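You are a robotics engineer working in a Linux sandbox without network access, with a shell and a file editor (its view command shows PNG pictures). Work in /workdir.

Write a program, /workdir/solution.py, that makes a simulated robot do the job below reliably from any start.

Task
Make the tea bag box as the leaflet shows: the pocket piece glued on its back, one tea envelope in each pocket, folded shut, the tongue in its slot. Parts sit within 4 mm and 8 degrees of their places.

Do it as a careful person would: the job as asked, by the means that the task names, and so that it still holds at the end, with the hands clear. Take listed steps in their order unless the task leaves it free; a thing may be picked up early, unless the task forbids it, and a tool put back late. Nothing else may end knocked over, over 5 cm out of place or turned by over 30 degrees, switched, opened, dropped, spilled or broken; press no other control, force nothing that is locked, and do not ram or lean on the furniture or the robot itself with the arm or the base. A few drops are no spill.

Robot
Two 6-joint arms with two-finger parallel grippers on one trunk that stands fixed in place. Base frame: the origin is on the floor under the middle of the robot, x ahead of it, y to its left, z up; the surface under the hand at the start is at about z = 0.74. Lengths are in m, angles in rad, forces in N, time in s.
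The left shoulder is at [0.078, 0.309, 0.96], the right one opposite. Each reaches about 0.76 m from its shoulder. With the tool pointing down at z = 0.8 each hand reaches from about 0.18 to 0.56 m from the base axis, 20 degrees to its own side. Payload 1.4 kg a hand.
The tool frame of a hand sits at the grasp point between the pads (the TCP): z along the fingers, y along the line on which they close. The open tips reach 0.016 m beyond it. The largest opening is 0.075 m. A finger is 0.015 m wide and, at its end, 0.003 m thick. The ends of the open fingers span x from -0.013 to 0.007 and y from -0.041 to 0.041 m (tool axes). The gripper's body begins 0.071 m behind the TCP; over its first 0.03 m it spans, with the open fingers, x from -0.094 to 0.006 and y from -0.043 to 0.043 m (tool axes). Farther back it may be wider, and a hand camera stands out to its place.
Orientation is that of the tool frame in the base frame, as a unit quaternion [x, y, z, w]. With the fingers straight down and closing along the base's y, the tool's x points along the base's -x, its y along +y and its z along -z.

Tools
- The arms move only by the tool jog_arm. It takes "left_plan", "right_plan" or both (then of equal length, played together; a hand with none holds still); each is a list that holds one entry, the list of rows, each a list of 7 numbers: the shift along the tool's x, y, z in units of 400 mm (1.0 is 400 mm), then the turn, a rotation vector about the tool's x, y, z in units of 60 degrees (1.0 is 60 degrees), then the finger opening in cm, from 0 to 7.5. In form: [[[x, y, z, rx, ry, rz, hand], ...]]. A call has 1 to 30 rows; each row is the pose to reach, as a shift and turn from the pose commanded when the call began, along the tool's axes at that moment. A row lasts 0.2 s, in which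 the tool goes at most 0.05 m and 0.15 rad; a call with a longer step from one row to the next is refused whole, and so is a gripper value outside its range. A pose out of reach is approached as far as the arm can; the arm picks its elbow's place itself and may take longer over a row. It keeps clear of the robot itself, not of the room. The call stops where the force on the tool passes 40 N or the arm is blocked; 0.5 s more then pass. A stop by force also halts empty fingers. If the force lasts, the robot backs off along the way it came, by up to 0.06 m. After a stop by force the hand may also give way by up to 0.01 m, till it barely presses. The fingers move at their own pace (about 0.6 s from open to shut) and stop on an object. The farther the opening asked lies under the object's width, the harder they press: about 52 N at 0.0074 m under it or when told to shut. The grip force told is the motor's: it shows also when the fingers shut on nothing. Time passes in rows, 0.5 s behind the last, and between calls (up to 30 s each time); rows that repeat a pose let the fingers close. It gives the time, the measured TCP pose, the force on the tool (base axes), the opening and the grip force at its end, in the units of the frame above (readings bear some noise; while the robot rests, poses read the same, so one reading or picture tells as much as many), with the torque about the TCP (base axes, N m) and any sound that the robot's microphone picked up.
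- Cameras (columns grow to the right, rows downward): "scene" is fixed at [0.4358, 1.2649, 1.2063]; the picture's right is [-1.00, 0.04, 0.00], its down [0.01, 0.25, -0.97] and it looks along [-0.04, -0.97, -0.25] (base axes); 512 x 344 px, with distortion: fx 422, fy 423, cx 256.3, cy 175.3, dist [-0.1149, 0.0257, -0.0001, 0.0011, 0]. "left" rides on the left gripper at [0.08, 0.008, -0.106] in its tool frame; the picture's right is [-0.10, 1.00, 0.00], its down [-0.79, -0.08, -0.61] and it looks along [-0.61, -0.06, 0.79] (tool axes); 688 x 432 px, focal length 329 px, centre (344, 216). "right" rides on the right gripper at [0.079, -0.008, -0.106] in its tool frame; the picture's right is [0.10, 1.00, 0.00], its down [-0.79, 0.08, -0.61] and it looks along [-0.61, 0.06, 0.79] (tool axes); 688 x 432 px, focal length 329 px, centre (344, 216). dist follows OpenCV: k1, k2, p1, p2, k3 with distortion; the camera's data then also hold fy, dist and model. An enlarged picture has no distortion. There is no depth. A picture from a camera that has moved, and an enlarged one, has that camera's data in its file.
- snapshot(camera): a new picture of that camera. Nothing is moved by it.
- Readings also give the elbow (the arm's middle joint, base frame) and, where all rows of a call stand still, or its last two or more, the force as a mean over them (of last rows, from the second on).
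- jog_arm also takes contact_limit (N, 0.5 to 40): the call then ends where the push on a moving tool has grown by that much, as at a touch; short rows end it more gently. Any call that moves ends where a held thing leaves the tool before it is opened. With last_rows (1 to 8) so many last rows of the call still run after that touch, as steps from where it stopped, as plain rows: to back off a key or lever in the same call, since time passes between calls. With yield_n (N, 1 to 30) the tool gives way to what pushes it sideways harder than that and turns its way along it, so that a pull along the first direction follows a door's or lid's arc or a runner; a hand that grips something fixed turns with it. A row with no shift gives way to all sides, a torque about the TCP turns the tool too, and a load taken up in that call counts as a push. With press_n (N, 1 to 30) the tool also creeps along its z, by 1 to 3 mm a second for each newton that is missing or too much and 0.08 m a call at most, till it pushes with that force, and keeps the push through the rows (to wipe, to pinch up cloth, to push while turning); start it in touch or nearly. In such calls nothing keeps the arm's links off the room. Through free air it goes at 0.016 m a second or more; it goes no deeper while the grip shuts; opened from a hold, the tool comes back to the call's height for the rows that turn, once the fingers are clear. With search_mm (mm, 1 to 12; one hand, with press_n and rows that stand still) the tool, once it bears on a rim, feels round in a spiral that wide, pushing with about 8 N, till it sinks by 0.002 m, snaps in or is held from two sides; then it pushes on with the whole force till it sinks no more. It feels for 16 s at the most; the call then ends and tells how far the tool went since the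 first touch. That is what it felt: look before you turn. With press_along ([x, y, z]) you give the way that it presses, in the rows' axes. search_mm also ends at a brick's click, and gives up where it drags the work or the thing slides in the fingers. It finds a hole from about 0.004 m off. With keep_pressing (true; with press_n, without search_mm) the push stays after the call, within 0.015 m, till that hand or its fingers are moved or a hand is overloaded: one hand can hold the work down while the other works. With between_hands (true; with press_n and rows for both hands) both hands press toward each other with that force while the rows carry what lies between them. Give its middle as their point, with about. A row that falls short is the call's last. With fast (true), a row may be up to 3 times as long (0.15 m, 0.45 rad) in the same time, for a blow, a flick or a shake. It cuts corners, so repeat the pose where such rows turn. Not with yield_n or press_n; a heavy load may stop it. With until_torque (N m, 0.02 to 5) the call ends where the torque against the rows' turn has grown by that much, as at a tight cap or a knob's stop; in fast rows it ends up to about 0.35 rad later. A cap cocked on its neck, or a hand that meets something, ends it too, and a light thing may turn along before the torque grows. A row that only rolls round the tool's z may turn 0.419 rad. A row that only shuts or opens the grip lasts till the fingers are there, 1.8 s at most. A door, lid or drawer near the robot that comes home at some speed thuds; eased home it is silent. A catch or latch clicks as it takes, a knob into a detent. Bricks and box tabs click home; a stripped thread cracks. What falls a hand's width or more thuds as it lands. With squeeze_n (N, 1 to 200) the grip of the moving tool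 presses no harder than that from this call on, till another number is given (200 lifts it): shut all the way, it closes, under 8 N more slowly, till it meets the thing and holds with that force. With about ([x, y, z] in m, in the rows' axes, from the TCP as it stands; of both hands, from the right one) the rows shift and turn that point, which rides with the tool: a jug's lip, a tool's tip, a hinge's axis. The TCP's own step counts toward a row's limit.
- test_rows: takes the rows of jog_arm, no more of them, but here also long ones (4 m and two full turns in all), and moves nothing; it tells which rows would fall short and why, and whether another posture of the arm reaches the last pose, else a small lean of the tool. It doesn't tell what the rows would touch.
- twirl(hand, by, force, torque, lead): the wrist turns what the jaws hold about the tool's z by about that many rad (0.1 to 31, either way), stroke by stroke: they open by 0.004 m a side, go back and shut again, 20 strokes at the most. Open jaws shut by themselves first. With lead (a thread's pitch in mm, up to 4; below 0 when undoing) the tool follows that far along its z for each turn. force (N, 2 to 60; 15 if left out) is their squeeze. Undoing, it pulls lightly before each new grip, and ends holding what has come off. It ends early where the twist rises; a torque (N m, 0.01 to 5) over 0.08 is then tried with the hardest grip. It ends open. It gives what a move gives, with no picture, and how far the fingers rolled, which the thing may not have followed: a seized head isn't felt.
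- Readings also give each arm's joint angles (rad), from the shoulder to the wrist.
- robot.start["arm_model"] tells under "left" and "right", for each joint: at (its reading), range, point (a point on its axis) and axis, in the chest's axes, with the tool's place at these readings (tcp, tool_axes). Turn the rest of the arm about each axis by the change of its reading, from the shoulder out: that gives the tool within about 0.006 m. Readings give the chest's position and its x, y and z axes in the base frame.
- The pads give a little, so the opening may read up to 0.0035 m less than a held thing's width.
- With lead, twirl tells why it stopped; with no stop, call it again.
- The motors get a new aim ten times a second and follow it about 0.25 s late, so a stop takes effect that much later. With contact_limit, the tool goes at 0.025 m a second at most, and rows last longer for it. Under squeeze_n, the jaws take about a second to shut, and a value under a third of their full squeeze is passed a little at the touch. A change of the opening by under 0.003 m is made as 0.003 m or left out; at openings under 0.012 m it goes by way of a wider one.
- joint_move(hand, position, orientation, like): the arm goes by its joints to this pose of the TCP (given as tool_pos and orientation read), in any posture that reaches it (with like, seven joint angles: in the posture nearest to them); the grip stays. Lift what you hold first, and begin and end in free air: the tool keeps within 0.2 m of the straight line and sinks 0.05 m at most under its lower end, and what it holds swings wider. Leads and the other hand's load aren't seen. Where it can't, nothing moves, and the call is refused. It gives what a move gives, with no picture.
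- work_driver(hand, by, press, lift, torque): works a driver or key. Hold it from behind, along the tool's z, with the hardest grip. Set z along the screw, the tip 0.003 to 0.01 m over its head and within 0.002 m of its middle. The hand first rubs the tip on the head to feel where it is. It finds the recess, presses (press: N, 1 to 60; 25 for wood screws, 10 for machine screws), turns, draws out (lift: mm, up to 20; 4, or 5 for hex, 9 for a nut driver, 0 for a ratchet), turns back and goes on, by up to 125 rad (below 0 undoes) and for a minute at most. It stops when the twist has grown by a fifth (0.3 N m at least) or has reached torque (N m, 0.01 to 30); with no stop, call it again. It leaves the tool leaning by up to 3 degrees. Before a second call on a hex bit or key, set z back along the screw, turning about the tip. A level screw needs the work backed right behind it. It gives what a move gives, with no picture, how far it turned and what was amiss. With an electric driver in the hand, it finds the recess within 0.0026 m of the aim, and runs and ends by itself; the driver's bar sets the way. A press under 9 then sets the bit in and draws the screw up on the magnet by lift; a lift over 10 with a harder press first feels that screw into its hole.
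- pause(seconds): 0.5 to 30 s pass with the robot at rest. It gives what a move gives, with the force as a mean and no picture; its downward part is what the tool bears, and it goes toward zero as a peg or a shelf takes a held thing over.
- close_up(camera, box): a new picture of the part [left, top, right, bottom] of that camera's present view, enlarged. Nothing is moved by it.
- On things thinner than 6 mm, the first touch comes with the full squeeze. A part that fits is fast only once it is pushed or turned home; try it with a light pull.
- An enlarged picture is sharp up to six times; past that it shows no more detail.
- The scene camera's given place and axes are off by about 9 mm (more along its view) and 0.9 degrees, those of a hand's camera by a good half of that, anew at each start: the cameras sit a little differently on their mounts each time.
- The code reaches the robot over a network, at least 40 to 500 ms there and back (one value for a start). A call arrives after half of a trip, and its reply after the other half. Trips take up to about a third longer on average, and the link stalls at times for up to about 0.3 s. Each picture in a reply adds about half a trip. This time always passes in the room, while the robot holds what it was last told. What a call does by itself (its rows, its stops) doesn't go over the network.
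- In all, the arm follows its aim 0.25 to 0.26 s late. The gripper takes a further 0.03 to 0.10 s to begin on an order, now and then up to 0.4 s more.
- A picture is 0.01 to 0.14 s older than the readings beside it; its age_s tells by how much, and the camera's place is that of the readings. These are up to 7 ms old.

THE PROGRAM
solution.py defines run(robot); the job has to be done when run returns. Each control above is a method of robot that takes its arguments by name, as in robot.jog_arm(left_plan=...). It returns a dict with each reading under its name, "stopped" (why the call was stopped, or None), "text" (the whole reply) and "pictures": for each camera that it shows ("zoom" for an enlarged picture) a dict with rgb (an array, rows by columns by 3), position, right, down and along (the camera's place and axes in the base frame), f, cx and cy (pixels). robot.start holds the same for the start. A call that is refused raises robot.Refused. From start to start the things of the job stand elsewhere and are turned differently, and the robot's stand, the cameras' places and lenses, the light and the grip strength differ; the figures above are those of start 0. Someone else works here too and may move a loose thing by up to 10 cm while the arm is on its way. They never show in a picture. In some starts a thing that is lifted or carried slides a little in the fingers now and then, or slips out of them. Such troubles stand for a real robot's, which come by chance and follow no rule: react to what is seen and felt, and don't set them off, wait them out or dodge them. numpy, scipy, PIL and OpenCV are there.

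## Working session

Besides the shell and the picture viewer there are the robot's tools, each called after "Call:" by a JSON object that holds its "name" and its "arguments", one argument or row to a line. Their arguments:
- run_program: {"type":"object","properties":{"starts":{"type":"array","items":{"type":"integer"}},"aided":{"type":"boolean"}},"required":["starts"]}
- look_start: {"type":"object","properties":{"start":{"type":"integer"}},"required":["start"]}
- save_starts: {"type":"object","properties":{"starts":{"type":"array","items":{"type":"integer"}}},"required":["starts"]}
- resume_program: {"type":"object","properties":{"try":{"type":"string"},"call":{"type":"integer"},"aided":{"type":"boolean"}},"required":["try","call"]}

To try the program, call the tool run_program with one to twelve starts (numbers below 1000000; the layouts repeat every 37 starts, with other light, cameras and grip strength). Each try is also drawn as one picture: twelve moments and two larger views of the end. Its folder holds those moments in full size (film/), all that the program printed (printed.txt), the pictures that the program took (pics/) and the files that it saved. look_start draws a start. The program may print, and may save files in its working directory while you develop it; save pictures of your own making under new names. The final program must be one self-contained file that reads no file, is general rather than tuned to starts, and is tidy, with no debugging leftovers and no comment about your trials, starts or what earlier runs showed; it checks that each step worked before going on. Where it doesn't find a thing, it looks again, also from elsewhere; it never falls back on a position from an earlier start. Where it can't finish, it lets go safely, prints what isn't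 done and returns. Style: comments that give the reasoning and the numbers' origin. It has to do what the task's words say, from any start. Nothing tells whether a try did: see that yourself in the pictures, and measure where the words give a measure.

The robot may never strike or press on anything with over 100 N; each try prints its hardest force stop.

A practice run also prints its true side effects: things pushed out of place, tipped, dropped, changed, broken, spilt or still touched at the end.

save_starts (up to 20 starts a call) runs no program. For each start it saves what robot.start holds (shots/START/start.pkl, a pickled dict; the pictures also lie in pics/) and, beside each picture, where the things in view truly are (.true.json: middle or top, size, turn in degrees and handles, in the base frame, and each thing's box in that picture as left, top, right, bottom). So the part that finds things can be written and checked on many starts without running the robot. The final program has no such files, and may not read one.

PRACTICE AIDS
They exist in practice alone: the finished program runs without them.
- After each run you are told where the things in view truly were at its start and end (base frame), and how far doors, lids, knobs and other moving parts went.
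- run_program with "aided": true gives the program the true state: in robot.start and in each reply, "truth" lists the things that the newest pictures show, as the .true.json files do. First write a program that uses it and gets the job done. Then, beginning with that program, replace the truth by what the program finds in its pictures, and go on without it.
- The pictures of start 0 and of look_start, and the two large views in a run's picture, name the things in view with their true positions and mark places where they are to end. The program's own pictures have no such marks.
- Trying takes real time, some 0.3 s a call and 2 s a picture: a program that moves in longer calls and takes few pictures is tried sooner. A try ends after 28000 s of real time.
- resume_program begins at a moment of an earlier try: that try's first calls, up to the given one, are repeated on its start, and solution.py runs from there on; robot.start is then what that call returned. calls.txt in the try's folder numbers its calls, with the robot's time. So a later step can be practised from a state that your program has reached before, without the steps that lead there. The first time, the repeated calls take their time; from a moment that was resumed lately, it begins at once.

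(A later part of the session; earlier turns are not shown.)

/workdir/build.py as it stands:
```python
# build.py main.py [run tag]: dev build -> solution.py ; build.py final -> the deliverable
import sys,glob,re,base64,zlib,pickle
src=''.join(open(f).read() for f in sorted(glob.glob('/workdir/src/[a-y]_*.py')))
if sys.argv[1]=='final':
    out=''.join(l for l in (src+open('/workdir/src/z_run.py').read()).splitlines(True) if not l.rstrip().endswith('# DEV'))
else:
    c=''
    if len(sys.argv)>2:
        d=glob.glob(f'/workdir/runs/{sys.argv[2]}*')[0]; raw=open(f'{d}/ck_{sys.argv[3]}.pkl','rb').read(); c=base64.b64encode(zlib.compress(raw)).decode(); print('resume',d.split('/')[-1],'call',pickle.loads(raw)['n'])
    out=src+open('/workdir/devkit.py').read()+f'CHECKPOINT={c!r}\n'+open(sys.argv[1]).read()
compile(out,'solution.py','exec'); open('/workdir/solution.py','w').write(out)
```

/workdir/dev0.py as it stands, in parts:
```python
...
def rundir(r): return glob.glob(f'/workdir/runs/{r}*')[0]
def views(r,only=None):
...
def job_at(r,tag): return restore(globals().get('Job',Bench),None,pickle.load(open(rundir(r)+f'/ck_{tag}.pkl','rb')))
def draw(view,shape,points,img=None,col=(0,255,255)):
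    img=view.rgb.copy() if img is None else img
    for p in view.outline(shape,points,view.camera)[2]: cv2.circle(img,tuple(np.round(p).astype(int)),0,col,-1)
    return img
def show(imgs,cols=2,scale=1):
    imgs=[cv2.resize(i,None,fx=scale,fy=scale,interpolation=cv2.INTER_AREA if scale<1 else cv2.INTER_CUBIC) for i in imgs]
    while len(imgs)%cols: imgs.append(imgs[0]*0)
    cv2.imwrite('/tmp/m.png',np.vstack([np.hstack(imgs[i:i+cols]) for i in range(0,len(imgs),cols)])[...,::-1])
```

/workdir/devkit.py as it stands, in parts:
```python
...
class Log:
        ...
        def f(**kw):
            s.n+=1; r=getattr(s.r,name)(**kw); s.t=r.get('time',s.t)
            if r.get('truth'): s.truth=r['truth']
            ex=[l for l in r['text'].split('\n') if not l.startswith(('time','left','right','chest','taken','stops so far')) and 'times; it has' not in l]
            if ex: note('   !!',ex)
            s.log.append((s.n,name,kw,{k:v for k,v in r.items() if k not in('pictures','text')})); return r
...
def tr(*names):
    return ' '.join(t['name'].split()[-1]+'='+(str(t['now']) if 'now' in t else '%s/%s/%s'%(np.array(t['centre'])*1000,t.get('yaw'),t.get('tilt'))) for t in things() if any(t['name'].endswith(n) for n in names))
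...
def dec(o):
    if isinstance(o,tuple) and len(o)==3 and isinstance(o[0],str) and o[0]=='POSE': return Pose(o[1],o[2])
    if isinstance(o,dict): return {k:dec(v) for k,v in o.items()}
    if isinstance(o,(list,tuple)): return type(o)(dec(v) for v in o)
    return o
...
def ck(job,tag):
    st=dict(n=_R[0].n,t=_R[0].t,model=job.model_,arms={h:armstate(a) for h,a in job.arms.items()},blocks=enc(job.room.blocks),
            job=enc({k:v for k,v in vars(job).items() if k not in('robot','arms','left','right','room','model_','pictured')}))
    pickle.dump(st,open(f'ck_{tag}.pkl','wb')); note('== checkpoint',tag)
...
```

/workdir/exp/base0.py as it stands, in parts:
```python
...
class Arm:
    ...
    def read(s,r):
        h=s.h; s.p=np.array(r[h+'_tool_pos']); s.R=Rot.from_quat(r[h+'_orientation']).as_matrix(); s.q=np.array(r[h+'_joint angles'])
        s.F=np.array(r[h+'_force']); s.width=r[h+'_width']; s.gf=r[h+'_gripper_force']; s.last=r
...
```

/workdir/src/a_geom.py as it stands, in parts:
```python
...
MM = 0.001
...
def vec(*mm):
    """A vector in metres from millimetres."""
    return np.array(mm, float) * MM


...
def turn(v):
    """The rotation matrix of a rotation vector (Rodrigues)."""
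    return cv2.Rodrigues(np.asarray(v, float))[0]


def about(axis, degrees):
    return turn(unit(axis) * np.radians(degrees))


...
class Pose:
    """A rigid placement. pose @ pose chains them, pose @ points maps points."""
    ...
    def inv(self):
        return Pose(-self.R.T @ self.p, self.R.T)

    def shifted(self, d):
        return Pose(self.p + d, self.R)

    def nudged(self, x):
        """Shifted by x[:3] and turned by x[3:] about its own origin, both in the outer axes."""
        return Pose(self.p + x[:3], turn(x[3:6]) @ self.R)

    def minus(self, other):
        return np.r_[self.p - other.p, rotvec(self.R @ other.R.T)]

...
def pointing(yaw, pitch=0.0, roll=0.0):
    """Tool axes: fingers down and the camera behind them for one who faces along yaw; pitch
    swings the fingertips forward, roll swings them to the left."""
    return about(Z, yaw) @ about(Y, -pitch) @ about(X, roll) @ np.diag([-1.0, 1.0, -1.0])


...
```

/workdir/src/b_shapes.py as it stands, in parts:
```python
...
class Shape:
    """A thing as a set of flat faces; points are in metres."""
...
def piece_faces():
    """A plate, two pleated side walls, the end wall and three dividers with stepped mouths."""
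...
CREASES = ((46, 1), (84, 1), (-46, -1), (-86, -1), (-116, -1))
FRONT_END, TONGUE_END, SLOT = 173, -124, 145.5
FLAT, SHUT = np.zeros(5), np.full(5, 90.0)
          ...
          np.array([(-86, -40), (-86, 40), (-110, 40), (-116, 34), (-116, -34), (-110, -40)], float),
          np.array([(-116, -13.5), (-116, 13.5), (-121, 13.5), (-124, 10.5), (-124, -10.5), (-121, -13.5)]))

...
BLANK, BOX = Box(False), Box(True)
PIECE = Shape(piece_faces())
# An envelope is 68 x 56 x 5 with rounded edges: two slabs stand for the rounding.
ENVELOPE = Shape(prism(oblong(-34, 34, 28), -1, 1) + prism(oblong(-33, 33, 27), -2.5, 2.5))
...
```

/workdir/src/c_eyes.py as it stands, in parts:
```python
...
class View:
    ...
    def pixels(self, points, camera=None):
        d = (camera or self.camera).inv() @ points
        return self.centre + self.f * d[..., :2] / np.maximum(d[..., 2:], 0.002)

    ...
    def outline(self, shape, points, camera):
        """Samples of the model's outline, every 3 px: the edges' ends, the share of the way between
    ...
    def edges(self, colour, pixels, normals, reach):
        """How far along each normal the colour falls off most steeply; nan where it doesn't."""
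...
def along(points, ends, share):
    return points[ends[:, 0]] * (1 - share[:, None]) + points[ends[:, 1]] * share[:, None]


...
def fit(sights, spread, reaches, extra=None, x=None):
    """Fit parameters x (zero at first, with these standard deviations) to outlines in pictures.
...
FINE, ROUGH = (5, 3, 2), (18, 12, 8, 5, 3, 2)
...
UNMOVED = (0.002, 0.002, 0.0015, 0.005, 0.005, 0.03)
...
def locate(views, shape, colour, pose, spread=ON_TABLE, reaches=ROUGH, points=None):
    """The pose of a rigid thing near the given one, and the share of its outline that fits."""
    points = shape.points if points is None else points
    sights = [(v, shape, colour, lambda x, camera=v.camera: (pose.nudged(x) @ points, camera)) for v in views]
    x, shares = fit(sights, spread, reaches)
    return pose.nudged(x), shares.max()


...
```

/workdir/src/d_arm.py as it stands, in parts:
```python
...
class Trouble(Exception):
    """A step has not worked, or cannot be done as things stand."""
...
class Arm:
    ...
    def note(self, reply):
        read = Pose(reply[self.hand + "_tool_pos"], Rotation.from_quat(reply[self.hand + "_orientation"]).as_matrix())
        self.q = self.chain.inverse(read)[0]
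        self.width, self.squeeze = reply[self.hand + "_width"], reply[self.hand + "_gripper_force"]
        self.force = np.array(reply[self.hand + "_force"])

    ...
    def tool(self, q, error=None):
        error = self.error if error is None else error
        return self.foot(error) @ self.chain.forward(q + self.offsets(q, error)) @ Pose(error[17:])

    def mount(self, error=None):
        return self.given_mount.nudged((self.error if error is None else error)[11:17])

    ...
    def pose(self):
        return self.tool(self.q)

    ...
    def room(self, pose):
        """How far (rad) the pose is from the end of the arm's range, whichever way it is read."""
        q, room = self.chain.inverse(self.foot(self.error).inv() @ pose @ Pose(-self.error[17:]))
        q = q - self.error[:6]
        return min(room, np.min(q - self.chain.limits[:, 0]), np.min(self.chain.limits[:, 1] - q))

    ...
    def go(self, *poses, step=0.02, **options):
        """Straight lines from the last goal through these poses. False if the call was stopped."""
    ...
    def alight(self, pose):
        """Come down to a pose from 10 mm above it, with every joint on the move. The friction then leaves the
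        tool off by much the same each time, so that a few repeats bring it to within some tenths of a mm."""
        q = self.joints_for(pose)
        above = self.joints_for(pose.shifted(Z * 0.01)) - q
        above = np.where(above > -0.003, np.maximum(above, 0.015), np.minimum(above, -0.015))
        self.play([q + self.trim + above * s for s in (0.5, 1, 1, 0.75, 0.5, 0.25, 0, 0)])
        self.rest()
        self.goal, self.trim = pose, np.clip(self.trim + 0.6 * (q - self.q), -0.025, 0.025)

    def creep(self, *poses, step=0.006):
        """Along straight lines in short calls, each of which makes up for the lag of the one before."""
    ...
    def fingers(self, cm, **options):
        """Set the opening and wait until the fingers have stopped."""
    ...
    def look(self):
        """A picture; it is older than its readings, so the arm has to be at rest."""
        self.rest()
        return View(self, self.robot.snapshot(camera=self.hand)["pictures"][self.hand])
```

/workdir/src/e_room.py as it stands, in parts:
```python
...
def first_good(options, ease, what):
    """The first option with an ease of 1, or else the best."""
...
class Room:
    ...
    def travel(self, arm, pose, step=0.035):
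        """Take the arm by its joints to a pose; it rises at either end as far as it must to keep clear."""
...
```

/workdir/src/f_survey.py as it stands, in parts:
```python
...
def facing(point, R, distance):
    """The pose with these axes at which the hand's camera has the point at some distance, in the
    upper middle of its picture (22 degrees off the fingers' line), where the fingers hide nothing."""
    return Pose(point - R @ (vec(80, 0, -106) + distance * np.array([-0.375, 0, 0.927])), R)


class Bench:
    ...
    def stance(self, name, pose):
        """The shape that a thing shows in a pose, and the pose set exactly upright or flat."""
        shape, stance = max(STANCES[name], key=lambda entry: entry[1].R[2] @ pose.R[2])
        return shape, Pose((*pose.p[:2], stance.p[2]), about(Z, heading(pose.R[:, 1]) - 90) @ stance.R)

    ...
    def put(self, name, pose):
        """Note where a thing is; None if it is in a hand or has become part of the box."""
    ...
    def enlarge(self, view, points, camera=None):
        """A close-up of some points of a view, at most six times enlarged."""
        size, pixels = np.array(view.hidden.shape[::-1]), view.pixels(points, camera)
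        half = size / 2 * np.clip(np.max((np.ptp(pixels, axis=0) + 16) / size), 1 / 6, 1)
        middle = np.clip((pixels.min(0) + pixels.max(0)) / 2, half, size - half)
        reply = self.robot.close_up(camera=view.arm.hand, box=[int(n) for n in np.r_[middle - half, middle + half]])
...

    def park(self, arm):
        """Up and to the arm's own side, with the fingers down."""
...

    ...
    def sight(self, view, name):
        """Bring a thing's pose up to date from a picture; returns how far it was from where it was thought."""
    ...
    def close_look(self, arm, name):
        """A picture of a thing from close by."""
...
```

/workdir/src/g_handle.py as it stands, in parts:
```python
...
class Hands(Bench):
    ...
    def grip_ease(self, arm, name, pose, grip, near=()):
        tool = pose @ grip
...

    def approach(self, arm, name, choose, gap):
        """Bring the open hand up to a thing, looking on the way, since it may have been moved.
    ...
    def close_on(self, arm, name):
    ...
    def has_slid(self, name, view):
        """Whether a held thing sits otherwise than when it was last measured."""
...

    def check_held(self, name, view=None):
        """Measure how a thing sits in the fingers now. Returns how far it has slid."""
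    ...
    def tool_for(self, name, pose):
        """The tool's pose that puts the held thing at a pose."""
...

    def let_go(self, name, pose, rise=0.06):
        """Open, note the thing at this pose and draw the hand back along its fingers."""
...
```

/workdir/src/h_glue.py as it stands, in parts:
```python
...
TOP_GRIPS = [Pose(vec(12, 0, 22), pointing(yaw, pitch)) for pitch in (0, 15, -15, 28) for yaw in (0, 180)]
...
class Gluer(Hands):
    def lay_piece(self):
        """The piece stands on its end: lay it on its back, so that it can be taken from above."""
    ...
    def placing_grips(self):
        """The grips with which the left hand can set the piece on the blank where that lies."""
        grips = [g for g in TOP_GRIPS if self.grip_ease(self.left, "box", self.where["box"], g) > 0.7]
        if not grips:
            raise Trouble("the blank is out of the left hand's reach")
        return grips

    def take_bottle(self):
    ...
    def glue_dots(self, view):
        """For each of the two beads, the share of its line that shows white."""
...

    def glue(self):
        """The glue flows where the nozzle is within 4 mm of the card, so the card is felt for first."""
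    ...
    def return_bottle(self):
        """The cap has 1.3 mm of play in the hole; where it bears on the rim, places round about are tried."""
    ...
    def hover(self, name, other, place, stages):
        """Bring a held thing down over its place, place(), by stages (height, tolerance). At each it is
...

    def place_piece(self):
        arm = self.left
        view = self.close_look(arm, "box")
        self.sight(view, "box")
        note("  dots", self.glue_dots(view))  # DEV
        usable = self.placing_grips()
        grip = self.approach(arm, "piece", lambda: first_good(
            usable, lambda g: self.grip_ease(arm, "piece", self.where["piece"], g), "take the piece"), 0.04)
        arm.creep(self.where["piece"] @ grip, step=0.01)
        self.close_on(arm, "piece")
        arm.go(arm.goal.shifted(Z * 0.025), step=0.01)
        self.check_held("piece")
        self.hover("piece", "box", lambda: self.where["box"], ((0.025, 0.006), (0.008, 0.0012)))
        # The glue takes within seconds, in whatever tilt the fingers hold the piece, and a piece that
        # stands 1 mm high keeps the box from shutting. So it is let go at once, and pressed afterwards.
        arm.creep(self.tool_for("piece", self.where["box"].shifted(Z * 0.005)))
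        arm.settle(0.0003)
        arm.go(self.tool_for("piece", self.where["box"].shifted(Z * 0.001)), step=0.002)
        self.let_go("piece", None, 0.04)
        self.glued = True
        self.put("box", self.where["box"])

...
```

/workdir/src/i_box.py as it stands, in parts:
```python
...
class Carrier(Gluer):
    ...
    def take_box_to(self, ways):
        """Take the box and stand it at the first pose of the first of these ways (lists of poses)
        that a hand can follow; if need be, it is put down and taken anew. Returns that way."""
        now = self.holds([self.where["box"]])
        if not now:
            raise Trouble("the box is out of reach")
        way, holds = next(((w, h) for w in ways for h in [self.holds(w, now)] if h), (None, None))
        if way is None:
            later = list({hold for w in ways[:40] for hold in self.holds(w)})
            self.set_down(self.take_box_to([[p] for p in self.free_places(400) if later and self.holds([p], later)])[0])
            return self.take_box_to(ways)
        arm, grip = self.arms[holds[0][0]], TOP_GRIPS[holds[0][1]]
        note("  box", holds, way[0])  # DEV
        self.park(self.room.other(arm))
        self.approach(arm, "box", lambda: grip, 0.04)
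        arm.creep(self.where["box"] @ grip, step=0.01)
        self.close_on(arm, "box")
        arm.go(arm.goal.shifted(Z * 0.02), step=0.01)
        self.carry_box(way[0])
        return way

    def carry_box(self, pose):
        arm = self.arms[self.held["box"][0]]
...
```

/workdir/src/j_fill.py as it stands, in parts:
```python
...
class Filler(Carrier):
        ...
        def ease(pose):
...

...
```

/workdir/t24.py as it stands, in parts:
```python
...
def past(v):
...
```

```bash
cd /workdir && cat > t26.py <<'E'
exec(open('dev0.py').read())
def profile(v,pose,u0,u1,vs,w,ch=0):
    us=np.arange(u0,u1,.05); P=np.array([[(u,y,w) for u in us] for y in vs])*MM
    px=v.pixels(pose@P.reshape(-1,3)); return us,map_coordinates(v.rgb[...,ch].astype(float),[px[:,1],px[:,0]],order=1).reshape(len(vs),-1).mean(0)
def steps(us,p,k=3):
    g=gaussian_filter1d(p,2,order=1); i=[i for i in range(1,len(g)-1) if abs(g[i])>=max(abs(g[i-1]),abs(g[i+1]))]
    return ' '.join('%.2f(%+.1f)'%(us[j],g[j]) for j in sorted(sorted(i,key=lambda j:-abs(g[j]))[:k]))
def topview(V,n,box):
    b,s=locate([V[n]],BOX,'card',box,(.003,.003,.003,.02,.02,.02))
    b,s=locate([V[n+1],V[n+4]],BLANK,'card',b,(.003,.003,.003,.02,.02,.02),(12,8,5,3,2)); print('share',s,b.minus(box)[:3]@box.R/MM)
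    for vs in (range(-38,-28),range(28,38)): print(' plate near',steps(*profile(V[n+2],b,-48,-41,vs,.8)))
    for vs in (range(-38,-35),range(36,39)): print(' plate far',steps(*profile(V[n+3],b,41,48,vs,.8)))
    return b
if __name__=='__main__':
    V=views('054',range(363,384)); job=job_at('054','hover'); box=job.where['box']
    b=topview(V,379,box)
    print('end',steps(*profile(V[383],b,170,176,range(-30,30),0,2)),'tongue',steps(*profile(V[380],b,-127,-121,range(-8,8),0,2)),'flap',steps(*profile(V[380],b,-119,-113,range(18,30),0,2)))
    held=job.held['piece'][1]; v=V[365]; P=v.arm.tool(v.q)@held
    print('hover near edge',steps(*profile(v,P,-48,-41,range(-30,30),.8)))
    for n in (371,372): print('after',steps(*profile(V[n],P.shifted(Z*-.0075),-48,-41,range(-36,-20) if n==371 else range(20,36),.8)))
    show([draw(V[n],BLANK,b@BLANK.points) for n in (380,381,382,383)],2,.6)
E
python3 t26.py
```

```text
share 0.9899497487437185 [0.73 2.13 0.8 ]
 plate near -46.45(-0.4) -46.10(-0.4) -44.80(+4.2)
 plate near -46.95(-0.3) -46.20(-0.5) -44.80(+3.8)
 plate far 41.45(+0.5) 42.90(+0.4) 44.10(+0.4)
 plate far 41.30(-0.3) 44.60(+0.2) 47.20(-0.4)
end 172.45(+0.3) 173.00(-3.7) 174.05(+0.1) tongue -125.40(-0.4) -125.05(+3.2) -124.65(-0.2) flap -116.40(-0.5) -116.00(+4.5) -115.60(-0.5)
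hover near edge -46.30(-0.7) -44.85(-0.7) -44.55(+13.4)
after -45.80(-0.6) -44.75(-4.5) -44.45(+15.2)
after -47.55(-0.5) -45.00(-5.4) -44.70(+15.4)
```

```bash
cd /workdir && python3 - <<'E'
def sub(f,a,b,n=1):
    s=open(f).read(); assert s.count(a)>=1,(f,a); open(f,'w').write(s.replace(a,b,n))
f='src/b_shapes.py'
sub(f,"= 173, -124, 145.5","= 173, -125, 145.5")
sub(f,"(-121, 13.5), (-124, 10.5), (-124, -10.5), (-121, -13.5)","(-122, 13.5), (-125, 10.5), (-125, -10.5), (-122, -13.5)")
sub(f,"PIECE = Shape(piece_faces())\n","PIECE, PLATE = Shape(piece_faces()), Shape(piece_faces()[:6])\n")
f='src/h_glue.py'
s=open(f).read()
s=s[:s.index('    def place_piece(self):')]+'''    def gauge_piece(self):
        """Measure the held piece closely, by the end of its plate that shows against the bare table."""
        arm, view = self.left, self.look(self.left)
        self.check_held("piece", view)
        held, camera = self.held["piece"][1], arm.mount()
        end = 44.5 * np.sign((held.inv() @ camera.p)[0])
        zoom = self.enlarge(view, held @ np.array([vec(end, -39, 0), vec(end, 39, 0), vec(end / 3, 0, 0)]), camera)
        x, shares = fit([(v, shape, "card", lambda x, shape=shape: (held.nudged(x) @ shape.points, camera))
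                         for v, shape in ((view, PIECE), (zoom, PLATE))], [0.002] * 3 + [0.02] * 3, ROUGH[1:])
        note("  gauge", shares, x[:3] / MM, np.degrees(x[3:]))  # DEV
        if shares.min() < 0.3:
            raise Trouble("the piece is not to be made out in the hand")
        self.held["piece"], self.pictured["piece"] = (arm.hand, held.nudged(x)), view

    def gauge_blank(self, view):
        """The same for the blank under the piece. Its creases do not show, so its far end is measured."""
        box = self.where["box"]
        far = (TONGUE_END, -95) if (box.inv() @ view.camera.p)[0] > 0 else (140, FRONT_END)
        zoom = self.enlarge(view, box @ np.array([vec(u, v, 0) for u in far for v in (-40, 40)]))
        views = [self.past(v, "piece") for v in (view, zoom)]
        box = locate(views[:1], BLANK, "card", box, UNMOVED)[0]
        box, share = locate(views, BLANK, "card", box, [0.003] * 3 + [0.015] * 3, ROUGH[1:])
        note("  blank", share, box.minus(self.where["box"])[:3] @ box.R / MM)  # DEV
        if share < 0.6:
            raise Trouble("the blank is not to be made out")
        self.put("box", box)

    def line_up(self):
        """The plate is only 3 mm shorter than the back panel, and if it lies 1 mm off along the blank, its edge
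        keeps a wing from folding. The arm cannot be set that closely, so it comes down again and again
        until it happens to stop right. False if the piece has slid in the fingers."""
        arm, corners = self.left, PLATE.points[:4]

        def miss():
            return (self.where["box"].inv() @ arm.pose @ self.held["piece"][1] @ corners - corners) / MM

        for k in range(30):
            arm.alight(self.tool_for("piece", self.where["box"].shifted(Z * 0.007)))
            within = 0.3 + 0.015 * k
            if k % 5 and np.abs(miss()[:, 0]).max() > within + 0.2:
                continue
            view = self.look(arm)
            if self.has_slid("piece", view):
                return False
            self.gauge_blank(view)
            note("  line up", k, miss()[:, 0], miss().mean(0), miss()[:, 2])  # DEV
            if np.all(np.abs(miss() - (0, 0, 6.5)) < (within, 1.5, 2.5)):
                return True
        raise Trouble("the piece cannot be brought to its place")

    def place_piece(self):
        arm = self.left
        view = self.close_look(arm, "box")
        self.sight(view, "box")
        note("  dots", self.glue_dots(view))  # DEV
        usable = self.placing_grips()
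        grip = self.approach(arm, "piece", lambda: first_good(
            usable, lambda g: self.grip_ease(arm, "piece", self.where["piece"], g), "take the piece"), 0.04)
        arm.creep(self.where["piece"] @ grip, step=0.01)
        self.close_on(arm, "piece")
        aside = arm.goal.shifted(Z * 0.02)
        arm.go(aside, step=0.01)
        for _ in range(5):
            self.gauge_piece()
            gauged = self.pictured["piece"]
            self.hover("piece", "box", lambda: self.where["box"], ((0.02, 0.004),))
            if self.pictured["piece"] is gauged and self.line_up():
                break
            self.room.travel(arm, aside)
        else:
            raise Trouble("the piece keeps sliding in the fingers")
        # The glue takes hold within seconds of the first touch, however the piece stands then: so the
        # piece is not pushed into it but let go from these few mm, and falls flat.
        self.let_go("piece", None, 0.04)
        self.glued = True
        self.put("box", self.stance("box", self.where["box"])[1])
'''
s=s.replace('''BEADS =''','''# The same for placing the piece: leaning so, the camera sees the blank's far end between the fingers.
PLACING_GRIPS = [Pose(vec(11, 0, 23), pointing(yaw, pitch)) for pitch in (12, 19) for yaw in (0, 180)]
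BEADS =''').replace("grips = [g for g in TOP_GRIPS if self.grip_ease(self.left","grips = [g for g in PLACING_GRIPS if self.grip_ease(self.left")
open(f,'w').write(s)
sub('src/d_arm.py',"self.trim + 0.6 * (q - self.q), -0.025","self.trim + 0.4 * (q - self.q), -0.025")
E
cat >> devkit.py <<'E'
def topview(job):
    arm=job.left; box=job.where['box']; best=None
    poses=[facing(box@vec(20,0,0),pointing(box.yaw+y,p),.25) for y in(70,-70,90,-90,50,-50) for p in(-5,10,25)]
    job.room.travel(arm,first_good(poses,lambda p:job.room.ease(arm,[p]),'topview')); view=job.look(arm); note('topview')
    V=[job.enlarge(view, box@(np.array([(u+d,v,0) for d in(-12,12) for v in(-40,40)])*MM)) for u in (-110,-44,165)]
    b,s=locate([view],BOX,'card',box,(.003,.003,.003,.02,.02,.02)); b,s=locate([V[0],V[2]],BLANK,'card',b,(.003,.003,.003,.02,.02,.02),(12,8,5,3,2)); o=[]
    for vs in (range(-38,-28),range(28,38)):
        us=np.arange(-48,-41,.05); px=V[1].pixels(b@(np.array([[(u,y,.8) for u in us] for y in vs]).reshape(-1,3)*MM))
        g=gaussian_filter1d(map_coordinates(V[1].rgb[...,0].astype(float),[px[:,1],px[:,0]],order=1).reshape(len(vs),-1).mean(0),2,order=1); o+=[us[np.argmax(g)]+44.5,g.max()]
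    note('PIECE OFFSET',s,np.array(o),tr('piece','box'))
E
cat > m3.py <<'E'
def main(job):
    job.place_piece(); ck(job,'piece'); topview(job)
E
python3 build.py m3.py 027_start0 glue
```

```text
resume 027_start0 call 272
```

Call:
{"name": "resume_program", "arguments": {
  "try": "027_start0",
  "call": 272,
  "aided": true
}}

```text
start 0: the program ran to its end; ended at 382 s after 4 calls; force stops 0; side effects: none; picture: runs/055_start0/film.png
truly, at the start (base frame, m): tea bag box middle [0.435, 0.03, 0.741], turned 63.0 degrees; pleated pocket piece middle [0.379, 0.334, 0.792], turned -93.0 degrees; tea envelope middle [0.486, -0.25, 0.782], turned -110.0 degrees; tea envelope middle [0.318, -0.187, 0.782], turned -110.0 degrees; tea envelope middle [0.402, -0.218, 0.782], turned -110.0 degrees; sachet board middle [0.402, -0.218, 0.753], turned -110.0 degrees; tea bag box bottom middle [0.493, 0.001, 0.741], turned to 0.0 degrees (shut 90.0, open 0.0); tea bag box top middle [0.376, 0.06, 0.741], turned to 0.0 degrees (shut 90.0, open 0.0); craft glue middle [0.521, 0.326, 0.814], turned -93.0 degrees; glue board middle [0.436, 0.331, 0.765], turned -93.0 degrees; tea bag box front middle [0.549, -0.028, 0.741], turned to 0.0 degrees (shut 90.0, open 0.0); tea bag box flap middle [0.345, 0.075, 0.741], turned to 0.0 degrees (shut 90.0, open 0.0); tea bag box tongue middle [0.327, 0.084, 0.741], turned to 0.0 degrees (shut 90.0, open 0.0); tea towel middle [0.576, 0.567, 0.761], its own corners [[0.457, 0.638, 0.747], [0.457, 0.482, 0.759], [0.693, 0.496, 0.747], [0.693, 0.637, 0.747]], 32% lying open; linen tray middle [0.575, 0.565, 0.76], turned -90.0 degrees; leaflet middle [0.764, -0.067, 0.873], turned -110.0 degrees
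truly, at the end (base frame, m): tea bag box middle [0.435, 0.03, 0.741], turned 63.0 degrees; pleated pocket piece middle [0.317, 0.198, 0.758], turned -49.0 degrees; tea envelope middle [0.486, -0.25, 0.782], turned -110.0 degrees; tea envelope middle [0.318, -0.187, 0.782], turned -110.0 degrees; tea envelope middle [0.402, -0.218, 0.782], turned -110.0 degrees; tea bag box bottom middle [0.493, 0.001, 0.741], turned to 0.1 degrees (shut 90.0, open 0.0); tea bag box top middle [0.376, 0.06, 0.741], turned to 0.1 degrees (shut 90.0, open 0.0); tea bag box flap middle [0.345, 0.075, 0.741], turned to -0.0 degrees (shut 90.0, open 0.0); tea bag box front middle [0.549, -0.028, 0.741], turned to -0.0 degrees (shut 90.0, open 0.0); sachet board middle [0.402, -0.218, 0.753], turned -110.0 degrees; craft glue middle [0.496, 0.323, 0.814], turned -89.0 degrees; glue board middle [0.412, 0.328, 0.765], turned -94.0 degrees; leaflet middle [0.764, -0.067, 0.873], turned -110.0 degrees
truly, parts that move: tea bag box bottom turns from 90 (shut) to 0 (open) degrees: 0 at the start, 0 to 0.1 on the way, 0.1 at the end; tea bag box top turns from 90 (shut) to 0 (open) degrees: 0 at the start, 0 to 0.1 on the way, 0.1 at the end; tea bag box front turns from 90 (shut) to 0 (open) degrees: 0 at the start, 0 to 0 on the way, -0 at the end; tea bag box flap turns from 90 (shut) to 0 (open) degrees: 0 at the start, 0 to 0 on the way, -0 at the end; tea bag box tongue turns from 90 (shut) to 0 (open) degrees: 0 at the start, 0 to 0 on the way, 0 at the end
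```

```bash
cd /workdir && ./o | tail -30
```

```text
/workdir/runs/055_start0
#276 t382   dots [np.float64(1.0), np.float64(1.0)]
#276 t382 CRASH Traceback (most recent call last):
  File "solution.py", line 1995, in run
  File "solution.py", line 2010, in main
  File "solution.py", line 1504, in place_piece
  File "solution.py", line 1198, in approach
  File "solution.py", line 1504, in <lambda>
  File "solution.py", line 767, in first_good
<run_path>.Trouble: no room to take the piece

#276 t382 end cpu 0.6128
```

```bash
cd /workdir && cat > m3.py <<'E'
def main(job):
    job.park(job.right)
    job.lay_piece(); note(tr('piece')); ck(job,'laid')
    job.take_bottle(); job.glue(); job.return_bottle(); note(tr('glue')); ck(job,'glue')
    job.place_piece(); ck(job,'piece'); topview(job); ck(job,'piece2')
E
python3 build.py m3.py 027_start0 cal
```

```text
resume 027_start0 call 179
```

Call:
{"name": "resume_program", "arguments": {
  "try": "027_start0",
  "call": 179,
  "aided": true
}}

```text
start 0: the program ran to its end; ended at 490 s after 203 calls; force stops 0; side effects: none; picture: runs/056_start0/film.png
truly, at the start (base frame, m): tea bag box middle [0.435, 0.03, 0.741], turned 63.0 degrees; pleated pocket piece middle [0.379, 0.334, 0.792], turned -93.0 degrees; tea envelope middle [0.486, -0.25, 0.782], turned -110.0 degrees; tea envelope middle [0.318, -0.187, 0.782], turned -110.0 degrees; tea envelope middle [0.402, -0.218, 0.782], turned -110.0 degrees; sachet board middle [0.402, -0.218, 0.753], turned -110.0 degrees; tea bag box bottom middle [0.493, 0.001, 0.741], turned to 0.0 degrees (shut 90.0, open 0.0); tea bag box top middle [0.376, 0.06, 0.741], turned to 0.0 degrees (shut 90.0, open 0.0); craft glue middle [0.521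, 0.326, 0.814], turned -93.0 degrees; glue board middle [0.436, 0.331, 0.765], turned -93.0 degrees; tea bag box front middle [0.549, -0.028, 0.741], turned to 0.0 degrees (shut 90.0, open 0.0); tea bag box flap middle [0.345, 0.075, 0.741], turned to 0.0 degrees (shut 90.0, open 0.0); tea bag box tongue middle [0.327, 0.084, 0.741], turned to 0.0 degrees (shut 90.0, open 0.0); tea towel middle [0.576, 0.567, 0.761], its own corners [[0.457, 0.638, 0.747], [0.457, 0.482, 0.759], [0.693, 0.496, 0.747], [0.693, 0.637, 0.747]], 32% lying open; linen tray middle [0.575, 0.565, 0.76], turned -90.0 degrees; leaflet middle [0.764, -0.067, 0.873], turned -110.0 degrees
truly, at the end (base frame, m): tea bag box middle [0.435, 0.03, 0.741], turned 63.0 degrees; pleated pocket piece middle [0.435, 0.032, 0.759], turned 64.0 degrees; tea envelope middle [0.486, -0.25, 0.782], turned -110.0 degrees; tea envelope middle [0.318, -0.187, 0.782], turned -110.0 degrees; tea envelope middle [0.402, -0.218, 0.782], turned -110.0 degrees; tea bag box bottom middle [0.493, 0.001, 0.741], turned to 0.1 degrees (shut 90.0, open 0.0); tea bag box top middle [0.376, 0.06, 0.741], turned to 0.2 degrees (shut 90.0, open 0.0); tea bag box front middle [0.55, -0.028, 0.741], turned to 0.0 degrees (shut 90.0, open 0.0); tea bag box flap middle [0.345, 0.075, 0.741], turned to -0.0 degrees (shut 90.0, open 0.0); tea bag box tongue middle [0.327, 0.084, 0.741], turned to -0.0 degrees (shut 90.0, open 0.0); sachet board middle [0.402, -0.218, 0.753], turned -110.0 degrees; leaflet middle [0.764, -0.067, 0.873], turned -110.0 degrees; craft glue middle [0.521, 0.326, 0.814], turned -94.0 degrees; glue board middle [0.436, 0.331, 0.765], turned -93.0 degrees
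truly, parts that move: tea bag box bottom turns from 90 (shut) to 0 (open) degrees: 0 at the start, 0 to 0.1 on the way, 0.1 at the end; tea bag box top turns from 90 (shut) to 0 (open) degrees: 0 at the start, 0 to 0.2 on the way, 0.2 at the end; tea bag box front turns from 90 (shut) to 0 (open) degrees: 0 at the start, 0 to 0 on the way, 0 at the end; tea bag box flap turns from 90 (shut) to 0 (open) degrees: 0 at the start, 0 to 0 on the way, -0 at the end; tea bag box tongue turns from 90 (shut) to 0 (open) degrees: 0 at the start, 0 to 0 on the way, -0 at the end
```

```bash
cd /workdir && ./o | tail -40
```

```text
/workdir/runs/056_start0
#199 t284   shut on piece 0.0677 7.4 [-0.3 0.8 0.8]
#200 t286   lay ([310.3 208.5 740. ] mm, [  -0.    -0.  -126.1] deg) 25
#203 t292   held piece 0.9874 ([-20.   -0.2  27.6] mm, [157.4   0.1  86.8] deg) [ 0.92 -0.21 -0.95] [-0.2 -2.94 -0.02]
#209 t301 piece=[311. 204. 758.]/-36.0/0
#209 t301 == checkpoint laid
#223 t320   shut on bottle 0.0292 11.9 [0.6 0.6 1.9]
#230 t327   held bottle 0.6878 ([41.5 -0.4 70.6] mm, [  -0.2 -150.     0. ] deg) [ 0.25 -0.38 0.47] [-0.05 -0.02 -0.04]
#241 t340   lift 1.2354
#263 t362   lift 0.7189
#281 t382   held bottle 0.7245 ([44.7 -0.4 69.2] mm, [  -0.2 -146.6    0.2] deg) [ 3.19 -0. -1.43] [-0.09 3.34 0.05]
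#300 t400   home [0. 0. 0.] [-0.5 0.18 9.42] [-0.9 -0.1 5.6]
#307 t407   home [2. 0. 0.] [ 2.28 -0.7 9.66] [-1.4 -0.8 6.2]
#324 t423   home [1.41 1.41 0. ] [ 1.23 1.15 -0.06] [-1.1 -0.5 7. ]
#329 t428 glue=[521. 326. 814.]/-94.0/0
#329 t428 == checkpoint glue
#332 t433   dots [np.float64(1.0), np.float64(1.0)]
#351 t455   shut on piece 0.0677 7.1 [-0.5 -0.2 0.7]
#354 t457   held piece 0.8906 ([12.6 -0.1 21.3] mm, [   0.6 -169.4    0.2] deg) [-3.12 -0.1 1.69] [ 0.16 -1.45 0.28]
#355 t457   gauge [0.89 0.39] [-0.08 -0.14 0.22] [ 0.16 -0.11 0.24]
#360 t465   hover 0.02 0.5971 [0.41 0.42 0.37]
#366 t472   blank 1.0 [ 0.15 2.57 -0.22]
#366 t472   line up 0 [-0.03 -0.03 -0.22 -0.22] [-0.13 -2.77 8.12] [7.65 7.99 8.6 8.26]
#373 t480   blank 1.0 [-0.03 -0.47 0.12]
#373 t480   line up 2 [0.3 0.3 0.25 0.25] [0.28 0.83 6.87] [6.78 6.7 6.97 7.04]
#375 t484 == checkpoint piece
#379 t489 topview
#382 t489 PIECE OFFSET 0.9892 [-0.2 4.02 -0.65 4.26] box=[435.  30. 741.]/63.0/0 piece=[435.  32. 759.]/64.0/0
#382 t489 == checkpoint piece2
#382 t489 end cpu 5.6613
```

```bash
cd /workdir && cat > t27.py <<'E'
from t26 import *
V=views('056',[354,355,372,373]); 
job=job_at('056','piece'); arm=V[354].arm; cam=arm.mount()
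held=Pose(vec(12.6,-.1,21.3),turn(np.radians([.6,-169.4,.2])))
def show_res(v,shape,H):
    e,s,px,n=v.outline(shape,H@shape.points,cam); o=v.edges('card',px,n,8); P=along(shape.points,e,s)/MM
    for nm,k in (('near',P[:,0]<-44.4),('left',(P[:,1]<-38.9)&(P[:,0]<-30)),('right',(P[:,1]>38.9)&(P[:,0]<-30))):
        print(nm,k.sum(),np.round([np.nanmedian(c) for c in np.array_split(o[k][np.argsort(P[k,1]+P[k,0])],4)],1))
x,sh=fit([(v,s,'card',lambda x,s=s:(held.nudged(x)@s.points,cam)) for v,s in((V[354],PIECE),(V[355],PLATE))],[.002]*3+[.02]*3,ROUGH[1:]); print(x[:3]/MM,np.degrees(x[3:]),sh)
H=held.nudged(x); show_res(V[355],PLATE,H)
P=arm.tool(V[355].q)@H
for vs in(range(-36,-26),range(-5,5),range(26,36)): print(steps(*profile(V[355],P,-48,-41,vs,0,2)),'|',steps(*profile(V[355],P,-48,-41,vs,.8,0)))
P2=V[372].arm.tool(V[372].q)@H
for vs in(range(-36,-26),range(26,36)): print('hover',steps(*profile(V[372],P2,-48,-41,vs,.8,0)),'lift',steps(*profile(V[354],P,-48,-41,vs,.8,0)))
b=job.where['box']
show([draw(V[355],PLATE,P@PLATE.points),V[372].rgb,V[373].rgb,V[354].rgb],2,1)
E
sed -i 's/^from t26 import \*/exec(open("t26.py").read().split("if __name__")[0])/' t27.py; python3 t27.py
```

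```text
[-0.12 -0.15  0.25] [ 0.13 -0.13  0.24] [0.89 0.39]
near 216 [0.  1.6 2.5 0. ]
left 27 [ 0.7  0.3 -0.1 -0.4]
right 28 [ 0.1  0.1 -0.  -0. ]
-44.60(+1.9) -44.10(+11.9) -43.75(-0.4) | -46.65(+0.2) -44.95(+4.1) -44.45(+14.9)
-44.70(+4.4) -44.25(+12.3) -43.90(-0.6) | -46.30(+0.2) -45.05(+5.5) -44.55(+16.3)
-44.75(-0.5) -44.35(+11.8) -44.05(-0.8) | -45.40(+0.4) -44.70(+15.8) -44.30(-0.2)
hover -47.15(-0.8) -46.15(-0.4) -44.45(+8.2) lift -47.80(-0.3) -47.35(-0.4) -44.45(+8.0)
hover -47.80(-1.2) -46.80(-2.0) -44.75(+10.6) lift -47.80(-0.4) -47.20(-0.4) -44.75(+8.5)
```

View /tmp/m.png

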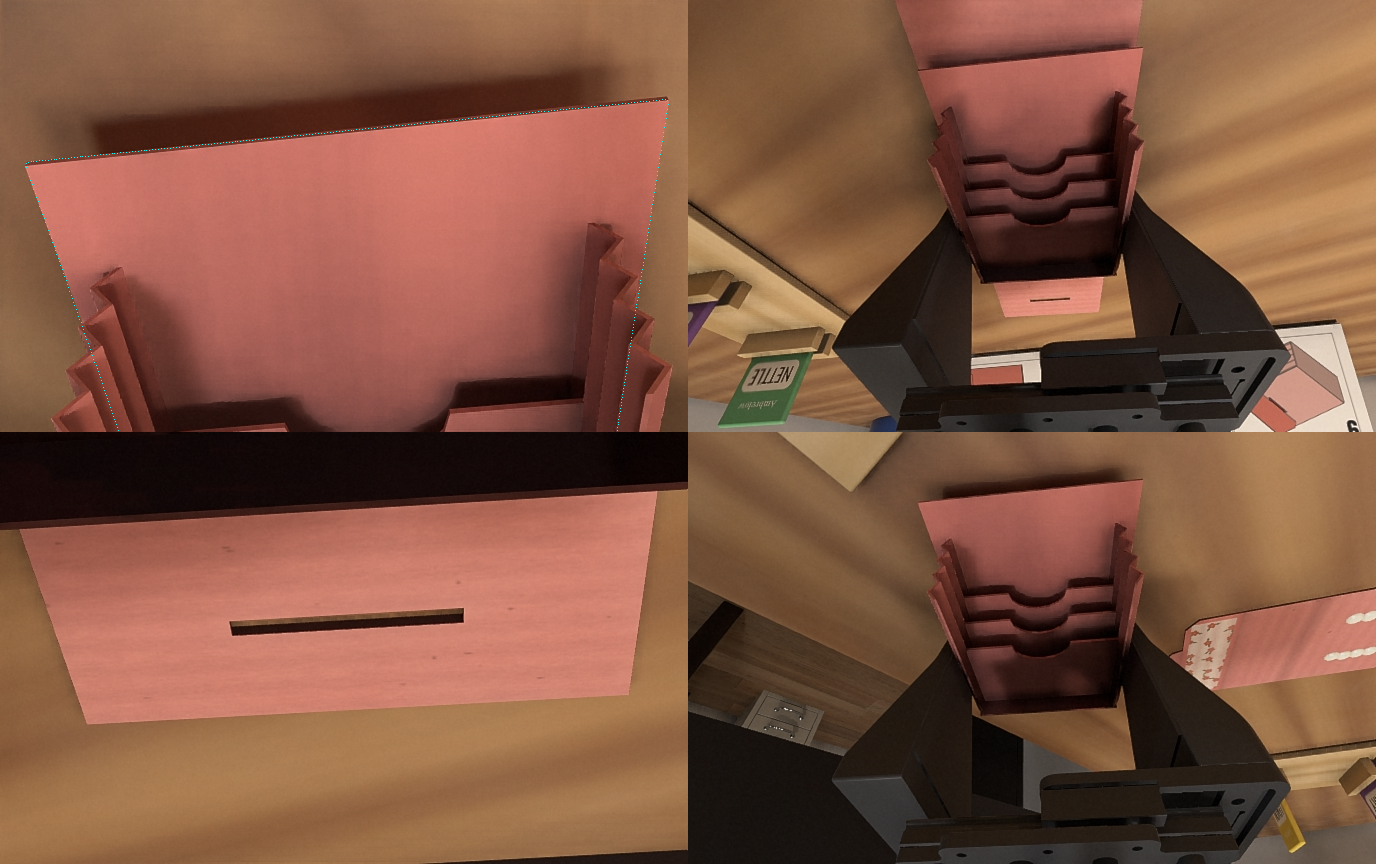

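```bash
cd /workdir && python3 - <<'E'
def sub(f,a,b,n=1):
    s=open(f).read(); assert s.count(a)>=1,(f,a); open(f,'w').write(s.replace(a,b,n))
f='src/h_glue.py'
sub(f,'''        aside = arm.goal.shifted(Z * 0.02)
        arm.go(aside, step=0.01)
''','''        arm.go(arm.goal.shifted(Z * 0.02), step=0.01)
        aside = first_good([arm.goal.shifted(Z * h) for h in (0.07, 0.05, 0.03)],       # above its own shadow
                           lambda p: self.room.ease(arm, [p]), "raise the piece")
        arm.go(aside, step=0.01)
''')
sub(f,'''        self.let_go("piece", None, 0.04)
''','''        edge(self); arm.fingers(7.5); edge(self, 1)  # DEV
        self.let_go("piece", None, 0.04)
''')
E
cat >> devkit.py <<'E'
def edge(job,down=0):
    arm=job.left; view=job.look(arm); job.gauge_blank(view); b=job.where['box']; P=arm.pose@job.held['piece'][1]; o=[]
    h=.8+(0 if down else (b.inv()@P@vec(-44.5,0,0))[2]/MM)
    z=job.enlarge(view,b@np.array([vec(-44.5,-39,h),vec(-44.5,39,h)]))
    for vs in (range(-35,-25),range(25,35)):
        us=np.arange(-48,-41,.05); px=z.pixels(b@(np.array([[(u,y,h) for u in us] for y in vs]).reshape(-1,3)*MM))
        g=gaussian_filter1d(map_coordinates(z.rgb[...,0].astype(float),[px[:,1],px[:,0]],order=1).reshape(len(vs),-1).mean(0),2,order=1); o+=[us[np.argmax(g)]+44.5,g.max()]
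    note('EDGE',down,np.array(o))
E
cat > m3.py <<'E'
def main(job):
    job.place_piece(); ck(job,'piece'); topview(job); ck(job,'piece2')
E
python3 build.py m3.py 056_start0 glue
```

```text
resume 056_start0 call 329
```

Call:
{"name": "resume_program", "arguments": {
  "try": "056_start0",
  "call": 329
}}

```text
start 0: the program ran to its end; ended at 530 s after 91 calls; force stops 0; side effects: none; picture: runs/057_start0/film.png
truly, at the start (base frame, m): tea bag box middle [0.435, 0.03, 0.741], turned 63.0 degrees; pleated pocket piece middle [0.379, 0.334, 0.792], turned -93.0 degrees; tea envelope middle [0.486, -0.25, 0.782], turned -110.0 degrees; tea envelope middle [0.318, -0.187, 0.782], turned -110.0 degrees; tea envelope middle [0.402, -0.218, 0.782], turned -110.0 degrees; sachet board middle [0.402, -0.218, 0.753], turned -110.0 degrees; tea bag box bottom middle [0.493, 0.001, 0.741], turned to 0.0 degrees (shut 90.0, open 0.0); tea bag box top middle [0.376, 0.06, 0.741], turned to 0.0 degrees (shut 90.0, open 0.0); craft glue middle [0.521, 0.326, 0.814], turned -93.0 degrees; glue board middle [0.436, 0.331, 0.765], turned -93.0 degrees; tea bag box front middle [0.549, -0.028, 0.741], turned to 0.0 degrees (shut 90.0, open 0.0); tea bag box flap middle [0.345, 0.075, 0.741], turned to 0.0 degrees (shut 90.0, open 0.0); tea bag box tongue middle [0.327, 0.084, 0.741], turned to 0.0 degrees (shut 90.0, open 0.0); tea towel middle [0.576, 0.567, 0.761], its own corners [[0.457, 0.638, 0.747], [0.457, 0.482, 0.759], [0.693, 0.496, 0.747], [0.693, 0.637, 0.747]], 32% lying open; linen tray middle [0.575, 0.565, 0.76], turned -90.0 degrees; leaflet middle [0.764, -0.067, 0.873], turned -110.0 degrees
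truly, at the end (base frame, m): tea bag box middle [0.435, 0.03, 0.741], turned 63.0 degrees; pleated pocket piece middle [0.434, 0.031, 0.759], turned 63.0 degrees; tea envelope middle [0.486, -0.25, 0.782], turned -110.0 degrees; tea envelope middle [0.318, -0.187, 0.782], turned -110.0 degrees; tea envelope middle [0.402, -0.218, 0.782], turned -110.0 degrees; tea bag box bottom middle [0.493, 0.001, 0.741], turned to 0.0 degrees (shut 90.0, open 0.0); tea bag box top middle [0.376, 0.06, 0.741], turned to 0.2 degrees (shut 90.0, open 0.0); tea bag box front middle [0.55, -0.028, 0.741], turned to -0.0 degrees (shut 90.0, open 0.0); tea bag box flap middle [0.345, 0.075, 0.741], turned to -0.0 degrees (shut 90.0, open 0.0); tea bag box tongue middle [0.327, 0.084, 0.741], turned to -0.0 degrees (shut 90.0, open 0.0); sachet board middle [0.402, -0.218, 0.753], turned -110.0 degrees; leaflet middle [0.764, -0.067, 0.873], turned -110.0 degrees; craft glue middle [0.521, 0.326, 0.814], turned -94.0 degrees; glue board middle [0.436, 0.331, 0.765], turned -93.0 degrees
truly, parts that move: tea bag box bottom turns from 90 (shut) to 0 (open) degrees: 0 at the start, 0 to 0 on the way, 0 at the end; tea bag box top turns from 90 (shut) to 0 (open) degrees: 0 at the start, 0 to 0.2 on the way, 0.2 at the end; tea bag box front turns from 90 (shut) to 0 (open) degrees: 0 at the start, 0 to 0 on the way, -0 at the end; tea bag box flap turns from 90 (shut) to 0 (open) degrees: 0 at the start, 0 to 0 on the way, -0 at the end; tea bag box tongue turns from 90 (shut) to 0 (open) degrees: 0 at the start, 0 to 0 on the way, -0 at the end
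```

```bash
cd /workdir && ./o | tail -22
```

```text
#365 t472   line up 0 [1.61 1.61 1.07 1.07] [ 1.34 -1.73 8.53] [8.36 8.29 8.71 8.78]
#373 t482   blank 1.0 [-0.11 0.1 -0.05]
#373 t482   line up 2 [-0.01 -0.01 -0.29 -0.29] [-0.15 -0.59 8.88] [8.57 8.87 9.19 8.89]
#379 t488   blank 1.0 [-0.07 -0.51 -0.07]
#379 t488   line up 3 [0.3 0.3 0.45 0.45] [0.37 1.29 7.28] [7.18 7.2 7.38 7.36]
#386 t497   blank 1.0 [0.24 0.3 0.24]
#386 t497   line up 5 [-0.4 -0.4 -0.53 -0.53] [-0.47 -0.28 6.22] [6.19 6.23 6.26 6.21]
#392 t504   blank 1.0 [-0.04 0.05 -0.02]
#392 t504   line up 6 [-0.27 -0.27 -0.44 -0.44] [-0.36 -0.47 7.45] [7.4 7.41 7.5 7.49]
#397 t509   blank 1.0 [ 0.13 0.05 -0. ]
#397 t509   line up 7 [-0.58 -0.58 -0.55 -0.55] [-0.56 -0.14 6.65] [6.65 6.67 6.64 6.62]
#402 t514   blank 1.0 [ 0.01 0.08 -0.21]
#402 t514   line up 8 [-0.38 -0.38 -0.35 -0.35] [-0.36 -0.4 7.26] [7.21 7.19 7.31 7.33]
#405 t516   blank 1.0 [-0.07 -0.03 0.04]
#406 t516 EDGE 0 [-0.6 12.66 -0.55 15.44]
#410 t520   blank 1.0 [-0.21 -0.48 0.22]
#411 t520 EDGE 1 [-1.2 15.44 -1.15 16.95]
#413 t523 == checkpoint piece
#417 t529 topview
#420 t529 PIECE OFFSET 0.9892 [-0.7 4.65 -0.75 4.15] 
#420 t529 == checkpoint piece2
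#420 t529 end cpu 3.1355
```

```bash
cd /workdir && cat > t28.py <<'E'
exec(open('dev0.py').read())
for r,a,b in(('057',400,410),('056',369,375),('054',361,370)):
    lg=pickle.load(open(rundir(r)+'/log.pkl','rb')); R=about(Z,-27); p0=None
    for n,name,kw,rep in lg['log']:
        if a<=n<=b and 'left_tool_pos' in rep:
            p=np.array(rep['left_tool_pos']); p0=p if p0 is None else p0; print(r,n,name,(p-p0)@R/MM,rep['left_width'],rep['left_gripper_force'],rep['time'])
E
python3 t28.py
```

```text
057 400 pause [0. 0. 0.] 0.0677 8.1 514.4
057 403 pause [-0.05  0.09 -0.1 ] 0.0677 8.9 516.3
057 407 jog_arm [ 1.02  0.63 -0.3 ] 0.0745 0.1 518.6
057 408 pause [ 1.02  0.63 -0.4 ] 0.0745 0.1 519.8
056 369 jog_arm [0. 0. 0.] 0.0677 7.9 478.1
056 370 pause [0.09 0.05 0.  ] 0.0677 7.8 479.2
056 371 pause [0.09 0.05 0.  ] 0.0677 7.8 480.4
056 374 jog_arm [ 0.13 -0.04  0.  ] 0.0745 0.0 482.4
056 375 jog_arm [-8.45  0.29 35.8 ] 0.0745 0.1 483.9
054 361 pause [0. 0. 0.] 0.0677 8.4 479.7
054 362 pause [0. 0. 0.] 0.0677 7.9 480.9
054 368 jog_arm [-1.26  0.71 -3.  ] 0.0745 0.0 483.6
054 369 pause [-1.17  0.75 -2.9 ] 0.0745 0.1 484.8
```

```bash
cd /workdir && grep -v "^ " runs/053_start0/out.txt | cut -c1-110 | head -12; cat > t28.py <<'E'
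exec(open('dev0.py').read())
for r,ns in(('057',(403,404,407,408,409)),('054',(362,363,368,369,370)),('056',(371,372))):
    lg=pickle.load(open(rundir(r)+'/log.pkl','rb'))
    for v in lg['views']:
        if not v['zoom'] and (v['n'] in ns or r!='056' and ns[0]-45<v['n']<ns[0]):
            a=dec(v['arm']); print(r,v['n'],np.degrees(a['command']-a['q']))
E
python3 t28.py
```

```text
#327 t439 (0, 0, 0) 1 0 | -0.50  0.25 -0.89 | -0.50  0.25 -0.89 | -0.50  0.25 -0.79
#330 t443 (0, 0, 0) 1 0 | -0.50  0.25 -0.79 | -0.50  0.25 -0.69 | -0.50  0.25 -0.69
#333 t447 (0, 0, 0) 1 0 | -0.50  0.25 -0.69 | -0.48  0.25 -0.59 | -0.48  0.25 -0.59
#336 t452 (0.5, 0, 0) 1 0 |  0.51  0.21  0.20 |  1.22 -0.10  0.68 |  1.30 -0.06  0.68
#339 t456 (1, 0, 0) 1 0 |  1.30 -0.06  0.68 |  1.30 -0.06  0.68 |  1.43 -0.10  0.68
#342 t460 (1.5, 0, 0) 1 0 |  2.59 -0.05  1.26 |  2.72 -0.09  1.35 |  2.85 -0.13  1.35
#345 t464 (2, 0, 0) 1 0 |  2.85 -0.13  1.35 |  2.85 -0.13  1.35 |  2.85 -0.13  1.25
#348 t469 (2.5, 0, 0) 1 0 |  3.87 -0.47  1.23 |  3.87 -0.47  1.23 |  3.96 -0.43  1.12
#351 t473 (3, 0, 0) 1 0 |  3.96 -0.43  1.12 |  3.96 -0.43  1.12 |  4.00 -0.52  1.12
#354 t477 (2.5, 0, 0) 1 0 |  4.00 -0.52  1.12 |  4.09 -0.47  1.02 |  4.09 -0.47  1.02
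#357 t481 (2, 0, 0) 1 0 |  1.34 -0.65 -1.74 |  1.21 -0.60 -1.73 |  1.21 -0.60 -1.63
#360 t486 (1.5, 0, 0) 1 0 |  1.21 -0.60 -1.53 |  1.21 -0.60 -1.53 |  1.21 -0.61 -1.43
057 360 [-0.03 -0.55  1.01 -0.45  0.27  0.6 ]
057 364 [-0.07 -0.6   1.55 -1.01 -0.23 -0.32]
057 372 [-0.23  0.06  0.5  -0.34 -0.5  -0.52]
057 378 [-0.07 -0.24  0.87 -0.51 -0.33 -0.09]
057 385 [-0.17 -0.06  0.42 -0.16 -0.39 -0.34]
057 391 [-0.28  0.    0.5  -0.34 -0.54 -0.47]
057 396 [-0.23  0.05  0.27 -0.1  -0.42 -0.38]
057 401 [-0.3   0.02  0.39 -0.23 -0.53 -0.43]
057 404 [-0.29  0.03  0.36 -0.21 -0.53 -0.42]
057 409 [-0.04 -0.28  0.85 -0.43  0.04 -0.11]
054 339 [-0.07  0.01  0.51 -0.42 -0.21 -0.36]
054 347 [-0.12 -0.15  0.08 -0.11 -0.31 -0.21]
054 355 [-0.17  0.07 -0.27  0.17 -0.24 -0.27]
054 363 [-0.14 -0.44  1.2  -0.76 -0.47 -0.34]
054 370 [-0.02 -0.37  0.34 -0.14 -0.28 -0.21]
056 372 [-0.09 -0.31  0.96 -0.61 -0.21 -0.14]
```

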